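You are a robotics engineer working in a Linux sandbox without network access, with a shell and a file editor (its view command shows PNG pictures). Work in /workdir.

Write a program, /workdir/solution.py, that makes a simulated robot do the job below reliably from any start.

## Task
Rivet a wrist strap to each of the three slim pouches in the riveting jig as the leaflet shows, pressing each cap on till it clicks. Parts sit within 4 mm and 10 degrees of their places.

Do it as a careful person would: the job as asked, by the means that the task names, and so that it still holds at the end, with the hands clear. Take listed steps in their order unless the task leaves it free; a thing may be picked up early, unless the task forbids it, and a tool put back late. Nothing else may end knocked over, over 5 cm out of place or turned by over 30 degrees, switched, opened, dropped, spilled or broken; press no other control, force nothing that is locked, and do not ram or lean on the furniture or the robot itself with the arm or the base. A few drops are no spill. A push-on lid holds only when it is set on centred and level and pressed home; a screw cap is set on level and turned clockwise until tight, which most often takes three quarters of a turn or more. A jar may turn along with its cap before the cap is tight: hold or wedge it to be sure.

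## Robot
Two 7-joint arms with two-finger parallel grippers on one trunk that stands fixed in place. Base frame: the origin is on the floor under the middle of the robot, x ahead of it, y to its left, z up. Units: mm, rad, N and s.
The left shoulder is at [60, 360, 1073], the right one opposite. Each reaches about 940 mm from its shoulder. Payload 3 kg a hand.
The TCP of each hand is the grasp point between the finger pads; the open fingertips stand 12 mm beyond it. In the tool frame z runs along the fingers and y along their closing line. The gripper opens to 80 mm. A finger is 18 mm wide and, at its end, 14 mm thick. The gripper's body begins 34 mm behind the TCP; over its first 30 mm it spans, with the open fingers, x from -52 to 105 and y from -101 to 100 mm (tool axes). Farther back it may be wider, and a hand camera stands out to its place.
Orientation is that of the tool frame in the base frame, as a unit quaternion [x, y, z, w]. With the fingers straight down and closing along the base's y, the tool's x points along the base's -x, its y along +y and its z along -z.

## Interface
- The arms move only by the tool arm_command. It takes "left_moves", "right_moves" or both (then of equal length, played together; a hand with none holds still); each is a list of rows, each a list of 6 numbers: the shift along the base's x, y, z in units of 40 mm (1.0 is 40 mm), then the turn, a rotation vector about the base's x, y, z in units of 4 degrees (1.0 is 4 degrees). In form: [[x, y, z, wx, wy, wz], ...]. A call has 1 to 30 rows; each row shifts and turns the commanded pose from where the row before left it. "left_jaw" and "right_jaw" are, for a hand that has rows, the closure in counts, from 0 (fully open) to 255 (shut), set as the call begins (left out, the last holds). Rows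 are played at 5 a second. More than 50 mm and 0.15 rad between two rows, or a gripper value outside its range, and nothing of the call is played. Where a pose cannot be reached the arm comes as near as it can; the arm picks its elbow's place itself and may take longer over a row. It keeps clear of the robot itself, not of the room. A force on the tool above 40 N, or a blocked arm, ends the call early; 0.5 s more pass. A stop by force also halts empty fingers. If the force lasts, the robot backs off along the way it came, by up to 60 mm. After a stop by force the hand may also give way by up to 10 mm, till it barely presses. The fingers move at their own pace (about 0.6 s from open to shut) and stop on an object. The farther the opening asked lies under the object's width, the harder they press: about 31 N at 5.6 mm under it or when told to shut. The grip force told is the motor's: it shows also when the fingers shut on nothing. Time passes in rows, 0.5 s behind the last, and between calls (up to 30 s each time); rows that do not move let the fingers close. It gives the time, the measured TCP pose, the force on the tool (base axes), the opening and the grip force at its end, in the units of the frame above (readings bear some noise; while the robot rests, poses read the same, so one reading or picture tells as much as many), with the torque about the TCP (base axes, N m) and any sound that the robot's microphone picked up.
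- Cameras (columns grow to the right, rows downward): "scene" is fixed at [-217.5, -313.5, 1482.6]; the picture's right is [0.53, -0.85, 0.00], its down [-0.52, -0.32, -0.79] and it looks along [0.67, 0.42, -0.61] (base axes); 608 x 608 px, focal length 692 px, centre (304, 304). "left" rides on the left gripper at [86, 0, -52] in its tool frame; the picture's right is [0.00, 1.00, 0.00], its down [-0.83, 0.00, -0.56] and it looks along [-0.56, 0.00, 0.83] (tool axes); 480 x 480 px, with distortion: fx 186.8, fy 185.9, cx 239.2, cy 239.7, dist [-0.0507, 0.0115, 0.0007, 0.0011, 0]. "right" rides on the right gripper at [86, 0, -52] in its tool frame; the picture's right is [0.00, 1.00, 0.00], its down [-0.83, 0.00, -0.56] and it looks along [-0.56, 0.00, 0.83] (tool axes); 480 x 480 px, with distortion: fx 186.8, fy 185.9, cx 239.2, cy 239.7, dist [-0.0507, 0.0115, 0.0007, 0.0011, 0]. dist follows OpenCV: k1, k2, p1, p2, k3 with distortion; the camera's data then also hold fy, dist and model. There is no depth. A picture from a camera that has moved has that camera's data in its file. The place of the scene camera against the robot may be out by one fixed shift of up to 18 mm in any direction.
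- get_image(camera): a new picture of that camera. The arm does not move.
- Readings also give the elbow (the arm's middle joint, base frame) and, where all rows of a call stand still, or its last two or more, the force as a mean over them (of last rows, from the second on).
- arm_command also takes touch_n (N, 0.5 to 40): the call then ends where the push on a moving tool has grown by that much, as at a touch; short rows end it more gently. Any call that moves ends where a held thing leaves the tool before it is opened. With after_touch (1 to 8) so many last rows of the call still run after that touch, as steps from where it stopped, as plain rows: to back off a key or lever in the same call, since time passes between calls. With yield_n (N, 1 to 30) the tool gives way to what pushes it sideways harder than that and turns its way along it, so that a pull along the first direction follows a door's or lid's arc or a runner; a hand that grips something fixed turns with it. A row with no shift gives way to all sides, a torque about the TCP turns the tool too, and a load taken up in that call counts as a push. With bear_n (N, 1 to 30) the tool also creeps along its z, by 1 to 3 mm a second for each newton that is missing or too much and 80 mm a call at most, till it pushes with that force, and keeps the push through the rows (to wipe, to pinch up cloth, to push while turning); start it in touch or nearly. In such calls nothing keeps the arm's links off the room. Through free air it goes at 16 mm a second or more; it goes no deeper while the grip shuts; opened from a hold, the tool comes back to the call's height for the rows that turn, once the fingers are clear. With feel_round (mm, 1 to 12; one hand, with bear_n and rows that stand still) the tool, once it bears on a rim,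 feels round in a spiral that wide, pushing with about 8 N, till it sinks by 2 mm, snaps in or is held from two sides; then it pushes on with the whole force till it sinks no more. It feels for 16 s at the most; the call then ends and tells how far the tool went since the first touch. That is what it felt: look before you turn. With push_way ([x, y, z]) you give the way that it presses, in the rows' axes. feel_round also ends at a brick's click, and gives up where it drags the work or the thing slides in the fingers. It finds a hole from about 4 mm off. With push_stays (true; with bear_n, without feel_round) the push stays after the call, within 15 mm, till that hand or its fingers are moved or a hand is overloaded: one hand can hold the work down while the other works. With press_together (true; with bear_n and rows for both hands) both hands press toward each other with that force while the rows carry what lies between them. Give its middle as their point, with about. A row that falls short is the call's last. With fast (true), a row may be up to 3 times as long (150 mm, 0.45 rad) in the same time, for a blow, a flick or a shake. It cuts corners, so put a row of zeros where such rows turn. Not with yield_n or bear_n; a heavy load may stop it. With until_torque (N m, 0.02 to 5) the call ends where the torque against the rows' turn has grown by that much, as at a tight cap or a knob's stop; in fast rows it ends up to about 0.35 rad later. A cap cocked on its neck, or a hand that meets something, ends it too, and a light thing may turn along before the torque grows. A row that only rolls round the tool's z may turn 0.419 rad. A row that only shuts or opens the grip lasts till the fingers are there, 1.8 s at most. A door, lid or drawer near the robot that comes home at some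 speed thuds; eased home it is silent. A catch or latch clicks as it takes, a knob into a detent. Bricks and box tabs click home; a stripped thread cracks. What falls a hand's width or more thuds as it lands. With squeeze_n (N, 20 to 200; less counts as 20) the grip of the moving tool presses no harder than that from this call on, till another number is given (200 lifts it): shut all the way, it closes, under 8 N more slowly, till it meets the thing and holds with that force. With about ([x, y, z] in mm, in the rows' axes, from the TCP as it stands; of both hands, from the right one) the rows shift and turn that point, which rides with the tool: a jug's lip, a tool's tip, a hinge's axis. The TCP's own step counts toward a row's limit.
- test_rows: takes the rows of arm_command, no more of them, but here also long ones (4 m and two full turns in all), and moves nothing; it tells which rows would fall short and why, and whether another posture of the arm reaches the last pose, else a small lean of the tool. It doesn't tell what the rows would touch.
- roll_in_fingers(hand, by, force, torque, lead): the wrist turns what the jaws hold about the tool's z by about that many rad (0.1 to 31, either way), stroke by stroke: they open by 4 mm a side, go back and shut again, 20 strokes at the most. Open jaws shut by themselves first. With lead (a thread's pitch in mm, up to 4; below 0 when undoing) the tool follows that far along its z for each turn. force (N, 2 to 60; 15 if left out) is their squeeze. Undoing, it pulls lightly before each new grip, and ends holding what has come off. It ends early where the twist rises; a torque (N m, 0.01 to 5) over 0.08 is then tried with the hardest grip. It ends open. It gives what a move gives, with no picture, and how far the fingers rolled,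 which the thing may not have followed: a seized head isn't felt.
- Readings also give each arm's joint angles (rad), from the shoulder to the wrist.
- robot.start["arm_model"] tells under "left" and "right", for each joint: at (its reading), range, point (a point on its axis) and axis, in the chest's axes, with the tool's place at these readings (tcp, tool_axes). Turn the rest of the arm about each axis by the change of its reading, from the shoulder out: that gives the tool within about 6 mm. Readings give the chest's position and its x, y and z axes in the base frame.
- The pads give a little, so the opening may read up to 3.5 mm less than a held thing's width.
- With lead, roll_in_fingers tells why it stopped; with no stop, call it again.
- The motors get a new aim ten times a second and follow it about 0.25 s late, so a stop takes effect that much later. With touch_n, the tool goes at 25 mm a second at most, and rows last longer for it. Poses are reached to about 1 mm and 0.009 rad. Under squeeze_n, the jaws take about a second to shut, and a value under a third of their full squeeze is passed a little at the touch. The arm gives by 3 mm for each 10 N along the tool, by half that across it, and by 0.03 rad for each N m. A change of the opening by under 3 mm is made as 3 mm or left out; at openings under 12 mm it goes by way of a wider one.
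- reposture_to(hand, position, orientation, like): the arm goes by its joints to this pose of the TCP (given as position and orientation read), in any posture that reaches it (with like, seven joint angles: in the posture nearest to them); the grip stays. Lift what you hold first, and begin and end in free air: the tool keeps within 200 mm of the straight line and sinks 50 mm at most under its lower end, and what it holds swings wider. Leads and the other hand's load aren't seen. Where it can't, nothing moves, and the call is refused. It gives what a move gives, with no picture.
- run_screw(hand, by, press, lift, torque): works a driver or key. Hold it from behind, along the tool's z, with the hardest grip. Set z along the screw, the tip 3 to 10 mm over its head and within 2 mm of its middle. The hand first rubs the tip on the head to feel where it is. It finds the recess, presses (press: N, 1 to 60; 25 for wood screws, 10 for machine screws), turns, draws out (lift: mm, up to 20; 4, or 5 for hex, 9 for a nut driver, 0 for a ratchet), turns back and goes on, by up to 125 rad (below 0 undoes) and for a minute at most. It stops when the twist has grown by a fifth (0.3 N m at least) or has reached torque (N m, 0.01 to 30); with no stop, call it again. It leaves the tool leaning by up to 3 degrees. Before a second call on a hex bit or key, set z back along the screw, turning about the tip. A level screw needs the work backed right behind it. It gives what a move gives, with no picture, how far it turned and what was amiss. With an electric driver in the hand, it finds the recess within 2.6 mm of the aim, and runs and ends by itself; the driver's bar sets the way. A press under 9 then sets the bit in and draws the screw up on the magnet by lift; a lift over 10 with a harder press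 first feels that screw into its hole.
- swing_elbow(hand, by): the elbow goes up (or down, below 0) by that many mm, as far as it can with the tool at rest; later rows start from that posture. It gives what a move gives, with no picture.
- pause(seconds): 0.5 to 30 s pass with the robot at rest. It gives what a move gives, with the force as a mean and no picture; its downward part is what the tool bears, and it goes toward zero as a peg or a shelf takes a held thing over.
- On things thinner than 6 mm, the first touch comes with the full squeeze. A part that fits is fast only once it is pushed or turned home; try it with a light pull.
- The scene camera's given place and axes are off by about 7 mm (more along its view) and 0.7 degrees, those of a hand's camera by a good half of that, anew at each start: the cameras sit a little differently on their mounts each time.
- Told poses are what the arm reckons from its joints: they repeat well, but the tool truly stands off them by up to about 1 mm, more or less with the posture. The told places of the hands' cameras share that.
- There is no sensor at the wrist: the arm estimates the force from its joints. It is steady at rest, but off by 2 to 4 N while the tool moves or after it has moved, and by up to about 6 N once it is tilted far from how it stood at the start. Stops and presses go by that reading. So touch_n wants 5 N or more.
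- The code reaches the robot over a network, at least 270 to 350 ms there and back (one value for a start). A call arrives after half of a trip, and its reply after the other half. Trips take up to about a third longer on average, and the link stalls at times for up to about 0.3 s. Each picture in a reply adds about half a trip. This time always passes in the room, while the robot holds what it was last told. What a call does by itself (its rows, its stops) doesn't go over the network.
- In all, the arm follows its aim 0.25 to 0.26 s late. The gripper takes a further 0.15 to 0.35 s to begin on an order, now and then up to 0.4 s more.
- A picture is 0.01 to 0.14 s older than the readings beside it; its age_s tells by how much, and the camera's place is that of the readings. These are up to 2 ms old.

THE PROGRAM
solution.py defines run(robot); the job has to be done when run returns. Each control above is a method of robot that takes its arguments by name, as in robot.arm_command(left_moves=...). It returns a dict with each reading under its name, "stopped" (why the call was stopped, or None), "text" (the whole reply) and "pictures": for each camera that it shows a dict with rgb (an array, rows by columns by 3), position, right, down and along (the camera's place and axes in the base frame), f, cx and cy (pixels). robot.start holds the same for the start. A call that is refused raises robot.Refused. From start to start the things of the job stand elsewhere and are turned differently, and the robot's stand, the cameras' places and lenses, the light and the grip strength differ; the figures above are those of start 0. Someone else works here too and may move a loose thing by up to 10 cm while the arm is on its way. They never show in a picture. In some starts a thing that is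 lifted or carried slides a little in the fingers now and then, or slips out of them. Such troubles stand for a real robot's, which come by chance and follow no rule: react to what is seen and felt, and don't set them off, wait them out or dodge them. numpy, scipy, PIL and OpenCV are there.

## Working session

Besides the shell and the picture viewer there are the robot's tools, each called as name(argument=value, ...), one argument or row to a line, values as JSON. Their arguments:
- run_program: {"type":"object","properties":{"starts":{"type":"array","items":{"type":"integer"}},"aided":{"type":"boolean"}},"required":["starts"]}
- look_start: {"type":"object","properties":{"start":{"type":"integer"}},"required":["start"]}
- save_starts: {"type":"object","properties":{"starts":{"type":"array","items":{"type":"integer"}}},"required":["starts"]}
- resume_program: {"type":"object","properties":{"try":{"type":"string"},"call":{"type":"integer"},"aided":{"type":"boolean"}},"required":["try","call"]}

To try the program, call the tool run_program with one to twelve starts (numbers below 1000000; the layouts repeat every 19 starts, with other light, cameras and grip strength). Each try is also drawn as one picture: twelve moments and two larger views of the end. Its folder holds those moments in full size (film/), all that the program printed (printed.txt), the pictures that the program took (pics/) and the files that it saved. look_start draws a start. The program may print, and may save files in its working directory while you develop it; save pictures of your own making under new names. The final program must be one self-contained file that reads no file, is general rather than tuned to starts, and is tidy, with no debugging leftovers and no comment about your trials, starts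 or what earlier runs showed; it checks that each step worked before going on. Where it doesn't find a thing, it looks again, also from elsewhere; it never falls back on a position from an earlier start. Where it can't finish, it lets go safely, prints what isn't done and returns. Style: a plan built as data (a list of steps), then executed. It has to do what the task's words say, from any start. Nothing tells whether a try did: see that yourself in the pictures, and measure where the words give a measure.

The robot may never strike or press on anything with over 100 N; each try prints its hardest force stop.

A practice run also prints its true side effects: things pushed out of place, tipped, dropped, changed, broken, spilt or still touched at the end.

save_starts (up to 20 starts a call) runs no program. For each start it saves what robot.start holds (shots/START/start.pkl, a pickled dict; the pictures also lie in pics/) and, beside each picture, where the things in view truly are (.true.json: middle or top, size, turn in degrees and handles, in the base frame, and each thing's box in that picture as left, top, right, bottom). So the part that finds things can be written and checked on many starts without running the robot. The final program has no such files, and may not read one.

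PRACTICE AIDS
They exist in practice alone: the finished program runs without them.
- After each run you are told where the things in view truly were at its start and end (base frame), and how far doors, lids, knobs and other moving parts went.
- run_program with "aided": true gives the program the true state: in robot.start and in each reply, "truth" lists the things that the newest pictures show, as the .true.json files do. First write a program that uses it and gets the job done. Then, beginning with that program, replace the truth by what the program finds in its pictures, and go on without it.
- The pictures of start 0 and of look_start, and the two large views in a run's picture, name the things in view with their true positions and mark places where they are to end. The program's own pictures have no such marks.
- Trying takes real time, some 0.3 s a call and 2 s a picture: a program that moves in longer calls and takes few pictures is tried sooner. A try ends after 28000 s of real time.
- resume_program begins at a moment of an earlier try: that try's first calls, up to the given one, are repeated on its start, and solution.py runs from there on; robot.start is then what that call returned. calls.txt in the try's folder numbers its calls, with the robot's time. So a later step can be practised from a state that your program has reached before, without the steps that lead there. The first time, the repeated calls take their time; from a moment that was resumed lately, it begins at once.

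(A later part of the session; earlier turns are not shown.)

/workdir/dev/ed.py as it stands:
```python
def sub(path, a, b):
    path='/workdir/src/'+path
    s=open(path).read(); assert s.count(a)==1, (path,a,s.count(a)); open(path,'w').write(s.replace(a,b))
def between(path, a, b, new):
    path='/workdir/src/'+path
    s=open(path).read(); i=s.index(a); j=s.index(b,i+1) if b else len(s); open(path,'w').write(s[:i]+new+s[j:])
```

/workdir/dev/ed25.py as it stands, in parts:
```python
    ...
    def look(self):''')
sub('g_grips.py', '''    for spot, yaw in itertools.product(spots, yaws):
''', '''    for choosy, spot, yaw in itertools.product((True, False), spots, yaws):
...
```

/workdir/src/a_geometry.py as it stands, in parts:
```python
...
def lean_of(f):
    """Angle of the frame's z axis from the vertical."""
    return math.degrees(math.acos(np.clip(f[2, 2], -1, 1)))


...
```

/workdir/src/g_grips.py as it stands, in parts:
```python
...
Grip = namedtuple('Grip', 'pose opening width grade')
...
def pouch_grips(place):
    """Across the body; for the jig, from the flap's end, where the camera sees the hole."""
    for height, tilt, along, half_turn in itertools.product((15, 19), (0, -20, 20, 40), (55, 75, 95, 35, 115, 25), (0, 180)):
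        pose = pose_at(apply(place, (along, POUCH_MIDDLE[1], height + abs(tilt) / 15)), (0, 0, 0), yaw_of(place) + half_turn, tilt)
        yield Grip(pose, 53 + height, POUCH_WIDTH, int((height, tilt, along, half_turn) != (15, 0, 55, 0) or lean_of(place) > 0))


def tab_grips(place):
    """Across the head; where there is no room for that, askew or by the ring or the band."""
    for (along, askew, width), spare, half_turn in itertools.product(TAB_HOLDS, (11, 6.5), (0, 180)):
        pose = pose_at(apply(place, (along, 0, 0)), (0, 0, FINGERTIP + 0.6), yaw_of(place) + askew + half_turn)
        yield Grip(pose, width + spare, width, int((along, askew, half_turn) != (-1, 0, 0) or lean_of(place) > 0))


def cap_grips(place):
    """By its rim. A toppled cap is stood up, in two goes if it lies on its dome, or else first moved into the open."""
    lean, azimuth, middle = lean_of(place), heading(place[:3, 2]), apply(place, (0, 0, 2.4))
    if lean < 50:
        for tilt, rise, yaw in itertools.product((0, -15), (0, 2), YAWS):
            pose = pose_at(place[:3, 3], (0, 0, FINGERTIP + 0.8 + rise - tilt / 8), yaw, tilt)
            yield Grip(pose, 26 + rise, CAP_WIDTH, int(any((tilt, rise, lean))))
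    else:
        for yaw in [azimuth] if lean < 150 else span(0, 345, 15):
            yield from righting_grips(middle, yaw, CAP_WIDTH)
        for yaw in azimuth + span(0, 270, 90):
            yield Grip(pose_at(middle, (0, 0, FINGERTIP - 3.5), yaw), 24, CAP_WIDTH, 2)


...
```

```bash
cd /workdir/dev; python - <<'E'
from ed import *
sub('g_grips.py',"!= (15, 0, 55, 0) or lean_of(place) > 0","!= (15, 0, 55, 0) or lean_of(place) > 1")
sub('g_grips.py',"!= (-1, 0, 0) or lean_of(place) > 0","!= (-1, 0, 0) or lean_of(place) > 9")
sub('g_grips.py',"int(any((tilt, rise, lean)))","int(any((tilt, rise, lean > 1)))")
E
cat > nt.sh <<'E'
#!/bin/bash
# nt.sh RUN from to : notes between two calls
awk -v a=$2 -v b=$3 '/^  #[0-9]+ /{n=substr($1,2)+0} n>=a && n<=b' /workdir/runs/$1*/notes.txt | sed -e 's/Grip(pose=array//; s/  */ /g' | cut -c1-${4:-200}
E
chmod +x nt.sh; ./nt.sh 028_start88 112 200 | grep -v "^ fit.*pouch_shape" | head -100
```

```text
 #112 t=221.7 l [525.2, 546.3, 754.8] F [-0.6, 0.8, 1.3] w 69.7 {'touch_n': 8} 
 #113 t=224.3 l [525.2, 546.4, 755.2] F [-0.8, 1.0, 1.3] w 46.5 {'left_jaw': 128} 
 #114 t=225.8 l [525.2, 547.3, 795.3] F [-3.1, -1.7, 0.2] w 46.5 
 #115 t=228.8 l [535.0, 358.2, 794.3] F [-0.3, 1.6, 1.5] w 46.5 
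 #116 t=230.5 l [539.7, 302.5, 799.9] F [-2.1, 2.6, 16.6] w 56.1 {'left_jaw': 78} 
 #117 t=232.3 l [540.1, 302.4, 800.3] F [-1.3, 3.1, 17.3] w 40.9 {'left_jaw': 128} 
[118] INJECTED pouch [540.0, 302.0, 801.0] [([549.0, 314.0, 779.0], -161.0, 1)]
 #118 t=233.8 l [540.2, 302.4, 800.3] F [-1.2, 3.0, 17.6] w 40.9 
[119] lay a pouch over the middle post: the pouch slipped out of the fingers
== lay a pouch over the middle post (call 119)
 #119 t=235.7 l [521.8, 362.6, 941.0] F [0.2, -0.6, 0.5] w 79.8 {'left_jaw': 0} 
 #120 t=237.2 l [522.0, 362.5, 941.1] F [0.4, -0.6, 0.5] w 79.8 
[121] lay a pouch over the middle post: the left arm did not arrive (out of reach)
== lay a pouch over the middle post (call 121)
grip pouch [552.96 641.63 740.2 ] left ([586.67, 686.44, 755.2 , 41.79, 0. ]), opening=68, width=46.5, grade=0)
 #121 t=240.7 l [587.2, 685.7, 792.3] F [-0.9, -2.1, 1.4] w 67.9 {'left_jaw': 38} 
 #123 t=244.8 l [585.8, 687.5, 754.6] F [-1.4, -0.7, 1.8] w 67.9 {'touch_n': 8} 
 #124 t=247.4 l [585.8, 687.6, 754.7] F [-1.4, -0.4, 1.8] w 46.5 {'left_jaw': 128} 
 #125 t=248.9 l [586.2, 687.3, 795.6] F [-1.9, -1.2, -0.8] w 46.5 
 #126 t=252.5 l [494.9, 457.1, 794.5] F [0.8, 0.3, 1.2] w 46.5 
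 #127 t=255.7 l [537.5, 246.8, 793.0] F [0.7, -0.2, -0.8] w 46.5 
 #128 t=257.6 l [541.7, 226.0, 793.3] F [-1.1, -0.5, 1.6] w 46.5 {'touch_n': 10} 
 fit59 post_shape pics [129] at [469.61 215.75 757. ] yaw 0.2 lean 0.0 moved [ 0.24 -0.04 -0. ] support 0.64
 fit60 <lambda> pics [129] at [487.32 217.38 778.48] yaw -0.5 lean 0.2 moved [ 0.38 2.63 -0.64] support 0.78
 #130 t=259.6 l [524.7, 225.2, 786.2] F [-0.3, -1.3, 3.3] w 46.5 
 #131 t=261.3 l [524.8, 224.8, 783.7] F [-3.9, 0.0, 14.5] w 46.5 
 #132 t=262.8 l [525.2, 224.7, 783.6] F [-1.6, -1.8, 12.7] w 46.5 
 #133 t=264.4 l [525.4, 225.0, 784.6] F [-0.6, -0.9, 5.8] w 46.5 {'touch_n': 5} stopped in row 3 (left hand): the force on the tool changed by as much as was asked; the commanded pose now lies on the 
height pouch 20.2 off [ 0.87 -0.33] left
 #134 t=265.4 l [524.8, 225.6, 785.6] F [-0.4, -1.8, 1.8] w 46.5 
 #135 t=266.7 l [523.8, 224.9, 788.0] F [0.0, -2.0, 0.4] w 46.5 
 #136 t=268.8 l [524.0, 224.6, 785.5] F [-0.4, -0.5, 3.2] w 46.5 {'touch_n': 5} stopped in row 6 (left hand): the force on the tool changed by as much as was asked; the commanded pose now lies on the 
height pouch 21.1 off [-0.53 -0.73] left
 #137 t=269.9 l [524.3, 225.3, 788.2] F [-1.3, -0.2, 0.8] w 46.5 
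 #138 t=271.0 l [524.9, 224.1, 788.6] F [-2.5, -1.0, 0.4] w 46.5 
 #139 t=272.9 l [524.6, 223.5, 785.5] F [-1.4, -2.0, 2.9] w 46.5 {'touch_n': 5} stopped in row 5 (left hand): the force on the tool changed by as much as was asked; the commanded pose now lies on the 
height pouch 21.1 off [ 0.06 -1.91] left
 #140 t=274.0 l [524.5, 223.4, 788.4] F [-1.9, -1.5, 0.3] w 46.5 
 #141 t=275.1 l [525.3, 226.3, 788.4] F [-1.8, -1.4, 0.6] w 46.5 
 #142 t=277.3 l [525.4, 225.4, 785.3] F [-0.8, 0.3, 2.9] w 46.5 {'touch_n': 5} stopped in row 6 (left hand): the force on the tool changed by as much as was asked; the commanded pose now lies on the r
height pouch 20.9 off [ 0.86 -0.04] left
 #143 t=278.6 l [525.0, 225.5, 788.3] F [-1.7, 0.1, 0.4] w 46.5 
 #144 t=279.9 l [524.2, 223.6, 787.9] F [-0.9, 0.1, 1.1] w 46.5 
 #145 t=282.0 l [524.1, 222.9, 785.0] F [-1.3, -1.2, 4.5] w 46.5 {'touch_n': 5} stopped in row 6 (left hand): the force on the tool changed by as much as was asked; the commanded pose now lies on the 
height pouch 20.6 off [-0.55 -1.85] left
 #146 t=283.1 l [523.8, 223.9, 788.7] F [-1.5, 0.1, 0.4] w 46.5 
 #147 t=284.2 l [525.8, 223.6, 788.2] F [-1.8, -1.6, 0.7] w 46.5 
 #148 t=285.8 l [525.8, 223.3, 785.9] F [-1.1, -1.8, 1.0] w 46.5 {'touch_n': 5} stopped in row 4 (left hand): the force on the tool changed by as much as was asked; the commanded pose now lies on the 
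height pouch 21.5 off [ 1.15 -1.45] left
 #149 t=286.9 l [525.8, 223.4, 788.8] F [-1.6, -1.7, 0.2] w 46.5 
 #150 t=288.3 l [525.0, 226.3, 788.8] F [-2.2, -2.0, 0.6] w 46.5 
 #151 t=290.1 l [524.7, 226.1, 786.1] F [-0.8, -1.3, 2.1] w 46.5 {'touch_n': 5} stopped in row 4 (left hand): the force on the tool changed by as much as was asked; the commanded pose now lies on the 
height pouch 21.7 off [0.14 0.8 ] left
 #152 t=291.4 l [524.7, 226.2, 789.0] F [-1.3, -2.3, 0.0] w 46.5 
 #153 t=292.7 l [523.8, 223.9, 788.4] F [-1.9, -1.0, -0.2] w 46.5 
 #154 t=294.5 l [523.5, 223.4, 785.6] F [-2.3, 0.1, 1.4] w 46.5 {'touch_n': 5} stopped in row 4 (left hand): the force on the tool changed by as much as was asked; the commanded pose now lies on the r
height pouch 21.2 off [-1.06 -1.9 ] left
 #155 t=295.7 l [523.6, 223.7, 789.8] F [-1.3, 0.4, 1.4] w 46.5 
 #156 t=297.0 l [526.5, 224.2, 788.5] F [-0.3, -0.8, 0.4] w 46.5 
 #157 t=298.9 l [526.4, 223.8, 785.6] F [-1.9, -1.4, 1.6] w 46.5 {'touch_n': 5} stopped in row 5 (left hand): the force on the tool changed by as much as was asked; the commanded pose now lies on the 
height pouch 21.2 off [ 1.77 -1.06] left
 #158 t=300.0 l [526.9, 224.3, 789.3] F [-1.5, -3.0, -0.1] w 46.5 
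 #159 t=301.3 l [523.6, 224.8, 789.0] F [-1.2, -1.0, 0.5] w 46.5 
 #160 t=303.4 l [522.9, 224.8, 785.6] F [-1.4, -2.3, 4.1] w 46.5 {'touch_n': 5} stopped in row 6 (left hand): the force on the tool changed by as much as was asked; the commanded pose now lies on the 
height pouch 21.2 off [-1.64 -0.61] left
 #161 t=304.5 l [522.7, 224.8, 788.8] F [-1.2, -0.8, -0.5] w 46.5 
 #162 t=305.8 l [522.6, 225.1, 796.7] F [-0.9, -1.8, -2.3] w 46.5 
[163] lay a pouch over the middle post: the pouch does not go into its place
== lay a pouch over the right post (call 163)
 #163 t=311.3 l [346.2, 205.1, 794.3] F [-0.3, 0.2, 1.0] w 46.5 
 #164 t=312.4 l [345.6, 203.8, 780.1] F [0.1, -1.4, 1.7] w 46.5 
 #165 t=317.0 l [345.1, 203.8, 754.5] F [-1.8, -2.8, 1.0] w 46.5 {'touch_n': 6} stopped in row 18 (left hand): the force on the tool changed by as much as was asked; the commanded pose now lies on the
 #166 t=319.1 l [345.1, 203.7, 754.5] F [-1.6, -2.7, 1.4] w 70.4 {'left_jaw': 32} 
 #167 t=320.8 l [345.2, 203.7, 779.3] F [-0.9, -1.8, -0.2] w 70.4 
 #168 t=324.3 l [364.1, 196.4, 837.6] F [-2.0, -1.7, 2.1] w 30.4 {'left_jaw': 159} 
 #170 t=328.2 l [346.7, 179.9, 838.0] F [-0.5, -1.3, 1.3] w 30.4 {'left_jaw': 159} 
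 fit62 flap_shape pics [169, 171] at [333.28 258.25 739.42] yaw -89.4 lean 1.5 moved [ 0.01 -0.02 0. ] support 0.82
 fit64 flap_shape pics [169, 171] at [356.73 132.65 740.08] yaw 91.0 lean 1.2 moved [ 0.02 -0. 0. ] support 0.51
examined pouch [346.89 196.63 740.2 ] -> [333.28 258.25 739.42] -89 2 0.823459732139805
grip pouch [333.28 258.25 740.2 ] left ([345.48, 143.38, 755.2 , -89.38, 0. ]), opening=68, width=46.5, grade=1)
 #172 t=331.0 l [345.2, 143.2, 791.9] F [-0.5, -1.7, 1.8] w 68.3 {'left_jaw': 38} 
 #174 t=334.3 l [344.5, 143.0, 755.5] F [-0.6, 0.0, 2.0] w 68.3 {'touch_n': 8} 
 #175 t=336.5 l [344.5, 142.9, 755.5] F [-0.4, -0.2, 1.9] w 46.7 {'left_jaw': 128} 
 #176 t=338.0 l [344.3, 143.0, 795.5] F [-1.7, 0.1, 0.3] w 46.7 
 #177 t=339.2 l [345.8, 144.5, 781.5] F [-0.7, -2.7, -0.1] w 46.7 
 #178 t=344.2 l [345.3, 144.0, 755.4] F [-0.2, -2.3, 1.1] w 46.7 {'touch_n': 6} stopped in row 21 (left hand): the force on the tool changed by as much as was asked; the commanded pose now lies on the
 #179 t=346.1 l [346.0, 144.7, 755.2] F [0.1, -2.5, 1.0] w 69.7 {'left_jaw': 32} 
 #180 t=347.8 l [345.6, 144.3, 779.9] F [-1.0, -2.3, 1.4] w 69.7 
 #181 t=349.5 l [345.8, 144.8, 792.4] F [-1.8, -2.0, 0.2] w 29.7 {'left_jaw': 159} 
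 #182 t=353.0 l [361.4, 196.4, 837.7] F [-0.9, -1.4, 0.2] w 29.7 {'left_jaw': 159} 
 #184 t=356.9 l [346.2, 181.4, 837.8] F [-0.7, -1.4, 2.3] w 29.7 {'left_jaw': 159} 
 fit67 flap_shape pics [183, 185] at [334.79 260.66 739.94] yaw -90.0 lean 1.3 moved [ 0.1 -0.05 0. ] support 0.83
 fit69 flap_shape pics [183, 185] at [356.55 135.28 740.81] yaw 90.1 lean 0.4 moved [ 0.07 -0.03 0. ] support 0.50
examined pouch [345.53 197.18 740.2 ] -> [334.79 260.66 739.94] -90 1 0.8308197835461881
grip pouch [334.79 260.66 740.2 ] left ([345.71, 205.66, 755.2 , -90.03, 0. ]), opening=68, width=46.5, grade=0)
 #186 t=360.6 l [495.1, 370.9, 918.8] F [-1.6, -1.6, 0.0] w 29.7 
 #187 t=363.4 l [331.2, 559.1, 1000.0] F [0.0, -1.1, 1.1] w 29.7 
 #188 t=366.7 l [331.6, 559.3, 999.8] F [-0.4, -2.0, 0.6] w 29.7 {'hand': 'left', 'like': [-0.64, -0.6, 0.0, 2.8, 0.0, 0.9, -0.64], 'position': [331.2, 559.1, 1000.0], 'orientation': [-0.003, 1.0, -0.
 #189 t=369.8 l [494.0, 383.0, 896.8] F [0.1, -1.3, -0.4] w 67.6 {'left_jaw': 38} 
 #190 t=372.2 l [346.8, 206.0, 791.3] F [-1.2, -2.2, 0.6] w 67.6 {'left_jaw': 38} 
```

```bash
cd /workdir/dev; ./nt.sh 028_start90 212 219 150; echo; ./nt.sh 028_start90 868 1050 170 | grep -v "^ fit\|^ #.*jaw': 0}\|^ #.*159}" | head -70
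```

```text
 #213 t=401.8 l [471.4, 29.8, 786.3] F [-0.2, 1.4, -0.3] w 45.9 
 #214 t=403.2 l [471.8, 30.2, 780.3] F [0.0, -0.4, -0.2] w 45.9 
 #215 t=405.9 l [471.4, 30.1, 772.5] F [0.0, -1.5, 3.9] w 45.9 {'touch_n': 5} stopped in row 10 (left hand): the force on the tool changed by as much 
height pouch 6.4 off [-0.16 -0.77] left
 #216 t=408.1 l [472.1, 29.8, 770.5] F [-0.9, 0.3, 9.5] w 45.9 {'touch_n': 7} 
height pouch 4.4 off [ 0.49 -1.06] left
 #217 t=409.6 l [471.3, 30.7, 776.5] F [0.5, -0.9, -0.1] w 45.9 
 #218 t=411.0 l [471.3, 30.7, 776.5] F [0.6, -1.0, -0.1] w 45.9 
[219] lay a pouch over the right post: the left arm did not arrive (out of reach)
== lay a pouch over the right post (call 219)
 #219 t=414.1 l [471.4, 30.9, 798.8] F [-0.6, -0.4, -1.4] w 45.9 

 #868 t=1713.2 r [515.2, -93.0, 793.6] F [2.4, -1.4, -1.0] w 11.9 
 #869 t=1715.0 r [458.8, -22.3, 796.9] F [2.1, -0.2, 0.9] w 11.9 
 #870 t=1717.2 r [459.2, -21.7, 821.5] F [0.4, -1.1, -1.0] w 11.9 
 #871 t=1719.2 r [459.2, -21.9, 821.3] F [0.3, -0.9, -0.9] w 20.7 {'right_jaw': 188} 
 #872 t=1721.0 r [459.2, -21.9, 821.3] F [0.3, -0.9, -0.9] w 5.8 {'right_jaw': 238} 
[873] INJECTED cap [458.0, -23.0, 821.0] [([419.0, -20.0, 756.0], -92.0, 87)]
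 #873 t=1722.5 r [459.2, -21.9, 821.3] F [0.2, -0.9, -0.9] w 5.8 
[874] set a cap on the right post: the cap slipped out of the fingers
== set a cap on the right post (call 874)
examined cap [295.16 -62.8 740.07] -> [297.12 -64.66 743.83] 20 95 0.13281054632978478
 #889 t=1745.5 r [446.7, -315.9, 897.1] F [-0.7, -1.5, -0.7] w 30.3 
 #890 t=1747.7 r [330.8, -558.9, 1000.0] F [2.1, 0.5, -0.1] w 30.3 
examined cap [483.98 259.8 750.07] -> [487.52 259.54 757.21] 0 4 0.43415888962165966
examined cap [566.48 276.35 740.07] -> [570.6 270.77 740.14] 0 8 0.6788431635547246
grip cap [ 505.78 -274. 759.07] right ([ 505.78, -274. , 771.87, 0. , 0. ]), opening=26, width=11.7, grade=1)
 #902 t=1770.0 l [329.9, 558.9, 999.2] F [1.1, 0.3, -0.8] w 29.9 
 #903 t=1774.0 r [507.0, -275.3, 793.1] F [-0.1, -0.7, -0.5] w 26.2 {'right_jaw': 172} 
 #905 t=1777.3 r [506.4, -272.7, 771.4] F [1.5, -1.5, -0.3] w 26.2 {'touch_n': 8} 
 #906 t=1779.3 r [506.5, -272.7, 771.4] F [1.5, -1.5, -0.3] w 11.9 {'right_jaw': 238} 
 #907 t=1780.5 r [507.6, -272.5, 792.0] F [1.2, 0.2, -1.7] w 11.9 
 #908 t=1784.1 r [515.3, -92.8, 792.6] F [0.5, -1.9, -0.9] w 11.9 
 #909 t=1785.1 r [515.7, -94.8, 778.0] F [1.5, -0.9, -0.6] w 11.9 
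 #910 t=1790.0 r [515.6, -94.8, 752.5] F [0.8, -1.2, 1.1] w 11.9 {'touch_n': 6} stopped in row 21 (right hand): the force on the tool changed by as much as was asked; the
 #911 t=1791.7 r [515.6, -94.7, 752.6] F [1.0, -0.9, 0.8] w 27.9 {'right_jaw': 166} 
 #912 t=1793.3 r [515.2, -94.4, 776.8] F [1.2, -1.3, 0.0] w 27.9 
examined cap [515.28 -94.7 740.07] -> [515.95 -95.44 738.3 ] 0 6 0.8866666666666667
grip cap [515.95 -95.44 740.07] right ([515.95, -95.44, 752.87, 0. , 0. ]), opening=26, width=11.7, grade=0)
 #919 t=1804.3 r [517.6, -94.8, 792.5] F [0.7, 0.2, -0.4] w 25.8 {'right_jaw': 172} 
 #921 t=1807.5 r [514.8, -94.7, 752.5] F [-1.4, -1.0, 3.5] w 25.8 {'touch_n': 8} 
 #922 t=1809.5 r [515.0, -94.8, 752.8] F [0.8, -0.8, -0.5] w 12.2 {'right_jaw': 238} 
 #923 t=1810.9 r [514.8, -94.9, 793.0] F [0.7, 1.0, -1.6] w 12.2 
 #924 t=1813.3 r [424.2, 20.2, 798.1] F [0.5, -1.6, 0.1] w 12.2 
 #926 t=1815.1 r [419.4, 20.6, 791.1] F [0.2, -1.2, 0.2] w 12.2 
 #927 t=1816.5 r [418.1, 21.2, 785.0] F [1.4, -1.9, -0.1] w 12.2 
 #928 t=1818.3 r [419.1, 21.8, 784.0] F [1.7, -1.8, 1.2] w 12.2 {'touch_n': 5} stopped in row 5 (right hand): the force on the tool changed by as much as was asked; the c
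height cap 4.4 off [0.41 1.01] right
 #929 t=1819.3 r [418.3, 21.5, 786.2] F [1.8, -0.9, -0.9] w 12.2 
 #930 t=1820.3 r [419.0, 20.6, 787.3] F [1.7, -0.6, -1.0] w 12.2 
 #931 t=1822.9 r [418.2, 21.5, 780.5] F [2.3, -1.3, 0.5] w 12.2 {'touch_n': 5} stopped in row 9 (right hand): the force on the tool changed by as much as was asked; the c
height cap 0.9 off [-0.49 0.71] right
 #932 t=1824.7 r [418.2, 21.5, 780.4] F [2.3, -1.2, -0.8] w 28.2 {'right_jaw': 166} 
 #933 t=1826.0 r [418.2, 21.3, 796.4] F [1.4, -1.0, -2.1] w 28.2 
== press the right cap till it clicks (call 935)
 #935 t=1828.0 r [419.5, 20.6, 794.7] F [1.8, -1.1, -1.3] w 0.0 {'right_jaw': 255} 
 #936 t=1829.4 r [419.4, 20.6, 794.6] F [1.8, -1.0, -1.3] w 0.0 {'right_jaw': 255} 
 #937 t=1832.4 r [419.8, 21.2, 787.4] F [2.2, -0.5, 1.1] w 0.0 {'touch_n': 5} stopped in row 11 (right hand): the force on the tool changed by as much as was asked; the c
press touch 46.70246564794866
 #938 t=1833.6 r [420.0, 21.4, 787.0] F [2.0, -0.8, 3.9] w 0.0 
 #939 t=1834.8 r [419.5, 21.2, 787.0] F [2.2, -0.7, 6.4] w 0.0 
 #940 t=1836.0 r [420.0, 21.3, 786.9] F [1.0, -1.1, 9.0] w 0.0 
 #941 t=1837.3 r [420.0, 21.5, 786.7] F [1.2, -1.8, 11.1] w 0.0 
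 #942 t=1838.6 r [419.8, 21.4, 785.8] F [0.5, -3.0, 14.2] w 0.0 {'heard': 'snap'}
pressed 1 7.5 [ 0.5 -3. 14.2]
 #943 t=1840.2 r [419.4, 20.9, 802.8] F [1.1, -0.2, -1.5] w 0.0 
== clear the hands (call 944)
 #944 t=1845.0 r [332.1, -559.3, 1001.0] F [0.9, 1.0, 0.4] w 0.0 
== lay a strap tab over the middle post (call 945)
grip tab [ 409.98 -274.09 761.07] right ([ 415.98, -274.08, 773.67, 0.05, 0. ]), opening=31.8, width=20.8, grade=1)
 #945 t=1848.5 r [415.8, -274.4, 792.8] F [0.4, -0.5, -0.7] w 32.0 {'right_jaw': 154} 
 #947 t=1850.8 r [417.8, -272.4, 774.1] F [0.3, -0.6, 0.7] w 32.0 {'touch_n': 8} 
 #948 t=1852.9 r [417.9, -272.5, 774.1] F [0.4, -0.7, 0.6] w 20.7 {'right_jaw': 209} 
 #949 t=1854.2 r [417.8, -272.4, 813.6] F [0.7, 0.2, -0.3] w 20.7 
 #950 t=1859.9 r [331.1, -559.0, 1000.9] F [1.0, -0.1, -0.4] w 20.7 
 #951 t=1862.6 r [331.2, -559.5, 1001.0] F [0.1, 0.2, 0.8] w 20.7 {'hand': 'right', 'like': [-0.64, -0.6, 0.0, 2.8, 0.0, 0.9, -0.64], 'position': [331.1, -559.0, 1000.9],
 #952 t=1868.6 r [436.6, -93.3, 813.2] F [0.8, -1.2, 0.1] w 20.7 
 #953 t=1869.8 r [436.8, -94.9, 777.8] F [1.1, 0.2, -0.3] w 20.7 
 #954 t=1874.6 r [437.3, -92.4, 753.1] F [1.1, -0.9, 0.1] w 20.7 {'touch_n': 6} stopped in row 20 (right hand): the force on the tool changed by as much as was asked; the
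 #955 t=1876.4 r [437.6, -92.8, 753.1] F [1.6, -1.0, 0.3] w 33.7 {'right_jaw': 147} 
 #956 t=1878.0 r [437.4, -93.1, 777.9] F [0.6, -0.1, -1.2] w 33.7 
examined tab [385.05 -94.97 740.07] -> [430.5 -93.54 740.22] 2 5 0.7514573240280762
```

```bash
cd /workdir/dev; ./nt.sh 028_start92 150 400 170 | grep -v "^ fit\|^ #" | head -70
```

```text
[152] INJECTED pouch [455.0, 368.0, 794.0] [([441.0, 396.0, 751.0], -178.0, 0)]
[153] lay a pouch over the left post: the pouch slipped out of the fingers
== lay a pouch over the left post (call 153)
examined pouch [440.17 395.12 740.06] -> [368.03 389.02 772.27] 0 2 0.24381486022882115
examined pouch [532.41 520.31 740.06] -> [459.96 526.45 741.23] -12 1 0.3818953953861257
examined pouch [485.17 395.21 740.06] -> [559.26 403.76 739.34] -180 0 0.3665421388891482
examined pouch [395.18 392.52 740.06] -> [445.66 402.47 737.4 ] -179 5 0.2951658960181127
examined pouch [482.12 657.71 740.06] -> [535.07 691.22 739.04] -160 2 0.3995322880886314
examined pouch [375.09 432.48 740.06] -> [314.28 420.47 740.2 ] 1 2 0.9886363636363636
grip pouch [314.28 420.47 740.06] left ([369.09, 432.36, 755.06, 0.98, 0. ]), opening=68, width=46.5, grade=0)
[224] lay a pouch over the left post: the pouch does not sit in the fingers as it should
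== lay a pouch over the left post (call 224)
examined pouch [463.1 425.15 740.06] -> [401.71 414.46 740.21] 0 2 0.9715909090909092
grip pouch [401.71 414.46 740.06] left ([456.65, 425.69, 755.06, 0.3 , 0. ]), opening=68, width=46.5, grade=0)
height pouch -0.0 off [-0.12 0.37] left
== lay a pouch over the middle post (call 248)
grip pouch [427.03 533.15 740.06] left ([483.1 , 532.88, 755.06, -11.53, 0. ]), opening=68, width=46.5, grade=0)
[256] INJECTED pouch [488.0, 361.0, 795.0] [([495.0, 401.0, 751.0], -179.0, 0)]
[257] lay a pouch over the middle post: the pouch slipped out of the fingers
== lay a pouch over the middle post (call 257)
examined pouch [492.66 400.23 740.06] -> [431.65 389.44 739.6 ] 1 1 0.9431818181818181
grip pouch [587.24 709.02 740.06] left ([539.05, 680.34, 755.06, 19.49, 0. ]), opening=68, width=46.5, grade=1)
[276] lay a pouch over the middle post: the pouch slipped out of the fingers
== lay a pouch over the middle post (call 276)
examined pouch [537.65 405.32 740.06] -> [468.5 389.81 741.11] 1 2 0.3764532235538862
slide pouch [431.65 389.44 740.06] (array([494.33, 401.08, 774.06, 0.63, 0. ]), array([-0.17, 15. , 0. , 0. , 0. ]))
examined pouch [494.16 416.08 740.06] -> [433.27 402.54 740.29] 1 2 0.9886363636363636
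slide pouch [433.27 402.54 740.06] (array([495.95, 414.14, 774.06, 0.6 , 0. ]), array([-0.16, 15. , 0. , 0. , 0. ]))
examined pouch [495.8 429.14 740.06] -> [434.67 412.94 740.3 ] 1 2 0.9943181818181819
grip pouch [434.67 412.94 740.06] left ([489.57, 424.41, 755.06, 0.54, 0. ]), opening=68, width=46.5, grade=0)
height pouch -0.2 off [-0.03 -0.33] left
== lay a pouch over the right post (call 354)
[383] lay a pouch over the right post: no pouch can be got at
== lay a pouch over the right post (call 383)
[383] lay a pouch over the right post: no pouch can be got at
== lay a pouch over the right post (call 383)
[383] lay a pouch over the right post: no pouch can be got at
== lay a strap tab over the left post (call 383)
grip tab [367.27 -8.06 761.06] right ([366.28, -8.18, 773.66, 7.07, 0. ]), opening=31.8, width=20.8, grade=1)
examined tab [ 419.98 -195.08 740.06] -> [ 376.33 -194.49 740.19] 179 5 0.5146331077308095
grip tab [ 376.33 -194.49 740.06] left ([ 377.33, -194.51, 752.66, -180.8 , 0. ]), opening=31.8, width=20.8, grade=0)
```

```bash
cd /workdir/dev; ./nt.sh 028_start92 266 276 170 | grep -v "^ fit"; for p in "89 393 401" "89 946 953" "89 1423 1430" "90 520 527" "92 970 977"; do set -- $p; echo "--- $p"; ./nt.sh 028_start$1 $2 $3 130 | grep -v "^ fit\|^=="| tail -9; done
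```

```text
 #267 t=479.5 l [493.9, 417.0, 838.6] F [0.4, 0.9, 1.2] w 30.1 {'left_jaw': 159} 
examined pouch [492.66 400.23 740.06] -> [431.65 389.44 739.6 ] 1 1 0.9431818181818181
grip pouch [587.24 709.02 740.06] left ([539.05, 680.34, 755.06, 19.49, 0. ]), opening=68, width=46.5, grade=1)
 #269 t=483.7 l [539.0, 680.8, 791.7] F [0.2, 0.1, 1.1] w 68.2 {'left_jaw': 38} 
 #271 t=486.9 l [540.1, 680.1, 754.1] F [-0.5, 1.6, 1.4] w 68.2 {'touch_n': 8} 
 #272 t=489.3 l [540.1, 680.2, 754.4] F [-0.3, 1.7, 1.5] w 46.5 {'left_jaw': 128} 
 #273 t=490.8 l [539.9, 680.2, 794.8] F [1.0, 0.6, -0.2] w 46.5 
 #274 t=494.0 l [515.1, 685.6, 779.6] F [-0.8, 0.7, 2.0] w 38.8 stopped in row 10 (left hand): the held thing left the tool; the commanded pose is now the measured one 
 #275 t=495.4 l [515.1, 685.6, 779.7] F [-0.8, 0.7, 2.0] w 38.8 
[276] lay a pouch over the middle post: the pouch slipped out of the fingers
== lay a pouch over the middle post (call 276)
 #276 t=497.9 l [515.3, 686.4, 791.5] F [-1.6, 0.9, 0.3] w 79.8 {'left_jaw': 0} 
--- 89 393 401
examined tab [341.39 -62.63 740.27] -> [ 346.87 -105.22 740.67] -96 6 0.7072288866752754
grip tab [ 346.87 -105.22 740.67] right ([ 346.98, -104.23, 753.37, 47.59, 0. ]), opening=33, width=22, grade=1)
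 #395 t=750.1 r [346.3, -103.7, 792.5] F [-0.2, 1.3, -0.5] w 32.6 {'right_jaw': 150} 
 #397 t=753.1 r [346.6, -103.8, 752.0] F [-0.1, -0.3, 0.6] w 32.6 {'touch_n': 8} 
 #398 t=755.2 r [346.5, -103.8, 752.0] F [0.0, -0.6, 0.4] w 19.8 {'right_jaw': 206} 
 #399 t=756.6 r [345.8, -103.4, 803.7] F [0.0, 1.0, -0.7] w 13.8 stopped in row 3 (right hand): the held thing left the tool; the 
 #400 t=758.0 r [345.7, -103.5, 803.7] F [0.1, 1.0, -0.6] w 13.8 
[401] lay a strap tab over the left post: the tab slipped out of the fingers
 #401 t=760.2 r [326.8, 0.2, 857.2] F [-0.3, -0.1, -0.3] w 79.7 {'right_jaw': 0} 
--- 89 946 953
 #947 t=1868.4 r [385.8, -283.5, 791.5] F [-1.1, 0.6, -1.3] w 32.6 {'right_jaw': 150} 
 #949 t=1871.5 r [386.4, -285.2, 752.9] F [-0.7, -0.5, 0.0] w 32.6 {'touch_n': 8} 
 #950 t=1873.5 r [386.3, -285.2, 753.0] F [-0.7, -0.4, 0.1] w 19.8 {'right_jaw': 206} 
 #951 t=1874.8 r [385.6, -285.4, 805.8] F [-0.7, 0.4, -1.3] w 15.4 stopped in row 3 (right hand): the held thing left the tool; th
 #952 t=1876.2 r [385.5, -285.5, 805.7] F [-0.3, 0.2, -1.3] w 15.4 
[953] lay a strap tab over the right post: the tab slipped out of the fingers
 #953 t=1878.1 r [344.6, -185.1, 857.2] F [-0.3, 0.7, -1.6] w 80.0 {'right_jaw': 0} 
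--- 89 1423 1430
 #1424 t=2807.7 r [365.5, -182.0, 791.5] F [-0.5, 1.9, -2.0] w 32.6 {'right_jaw': 150} 
 #1426 t=2810.8 r [366.6, -183.7, 752.2] F [-1.3, 1.9, -0.7] w 32.6 {'touch_n': 8} 
 #1427 t=2812.8 r [366.5, -183.8, 752.1] F [-1.4, 1.9, -0.8] w 19.5 {'right_jaw': 206} 
 #1428 t=2814.2 r [365.3, -184.2, 803.3] F [0.2, 0.1, -1.1] w 13.8 stopped in row 3 (right hand): the held thing left the tool; th
 #1429 t=2815.7 r [365.2, -184.1, 803.4] F [0.2, 0.3, -1.0] w 13.8 
[1430] lay a strap tab over the left post: the tab slipped out of the fingers
 #1430 t=2817.8 r [326.7, -82.7, 857.5] F [-0.9, 2.1, -1.7] w 79.7 {'right_jaw': 0} 
--- 90 520 527
 #521 t=1030.4 r [435.1, -94.0, 791.5] F [1.4, -0.2, 0.3] w 33.0 {'right_jaw': 154} 
 #523 t=1033.6 r [436.9, -93.8, 753.6] F [1.8, -0.7, -0.1] w 33.0 {'touch_n': 8} 
 #524 t=1035.6 r [436.9, -93.9, 753.5] F [1.9, -0.7, -0.2] w 20.7 {'right_jaw': 209} 
 #525 t=1037.2 r [437.0, -94.2, 805.2] F [1.4, 0.2, -0.8] w 13.9 stopped in row 3 (right hand): the held thing left the tool; the 
 #526 t=1038.6 r [436.9, -94.2, 805.2] F [1.3, 0.1, -0.8] w 13.9 
[527] lay a strap tab over the middle post: the tab slipped out of the fingers
 #527 t=1040.0 r [369.7, -34.7, 858.0] F [1.6, 0.2, -1.3] w 79.9 {'right_jaw': 0} 
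--- 92 970 977
 #970 t=2056.0 r [445.7, -187.3, 895.6] F [-1.6, -0.7, -1.6] w 33.9 {'right_jaw': 150} 
 #971 t=2059.2 r [314.1, 184.3, 790.8] F [-2.0, 0.5, -1.1] w 33.9 {'right_jaw': 150} 
 #973 t=2062.4 r [314.8, 183.5, 756.0] F [-2.3, -0.3, 0.9] w 33.9 {'touch_n': 8} 
 #974 t=2064.8 r [315.0, 183.5, 755.8] F [-2.2, -0.3, 0.6] w 19.6 {'right_jaw': 206} 
 #975 t=2066.2 r [314.4, 182.5, 799.8] F [-0.9, -0.2, -0.8] w 15.4 stopped in row 3 (right hand): the held thing left the tool; th
 #976 t=2067.6 r [314.4, 182.5, 799.8] F [-0.6, -0.2, -0.5] w 15.4 
[977] lay a strap tab over the middle post: the tab slipped out of the fingers
 #977 t=2070.3 r [288.6, 285.0, 858.3] F [-1.9, -1.0, -0.1] w 79.4 {'right_jaw': 0} 
```

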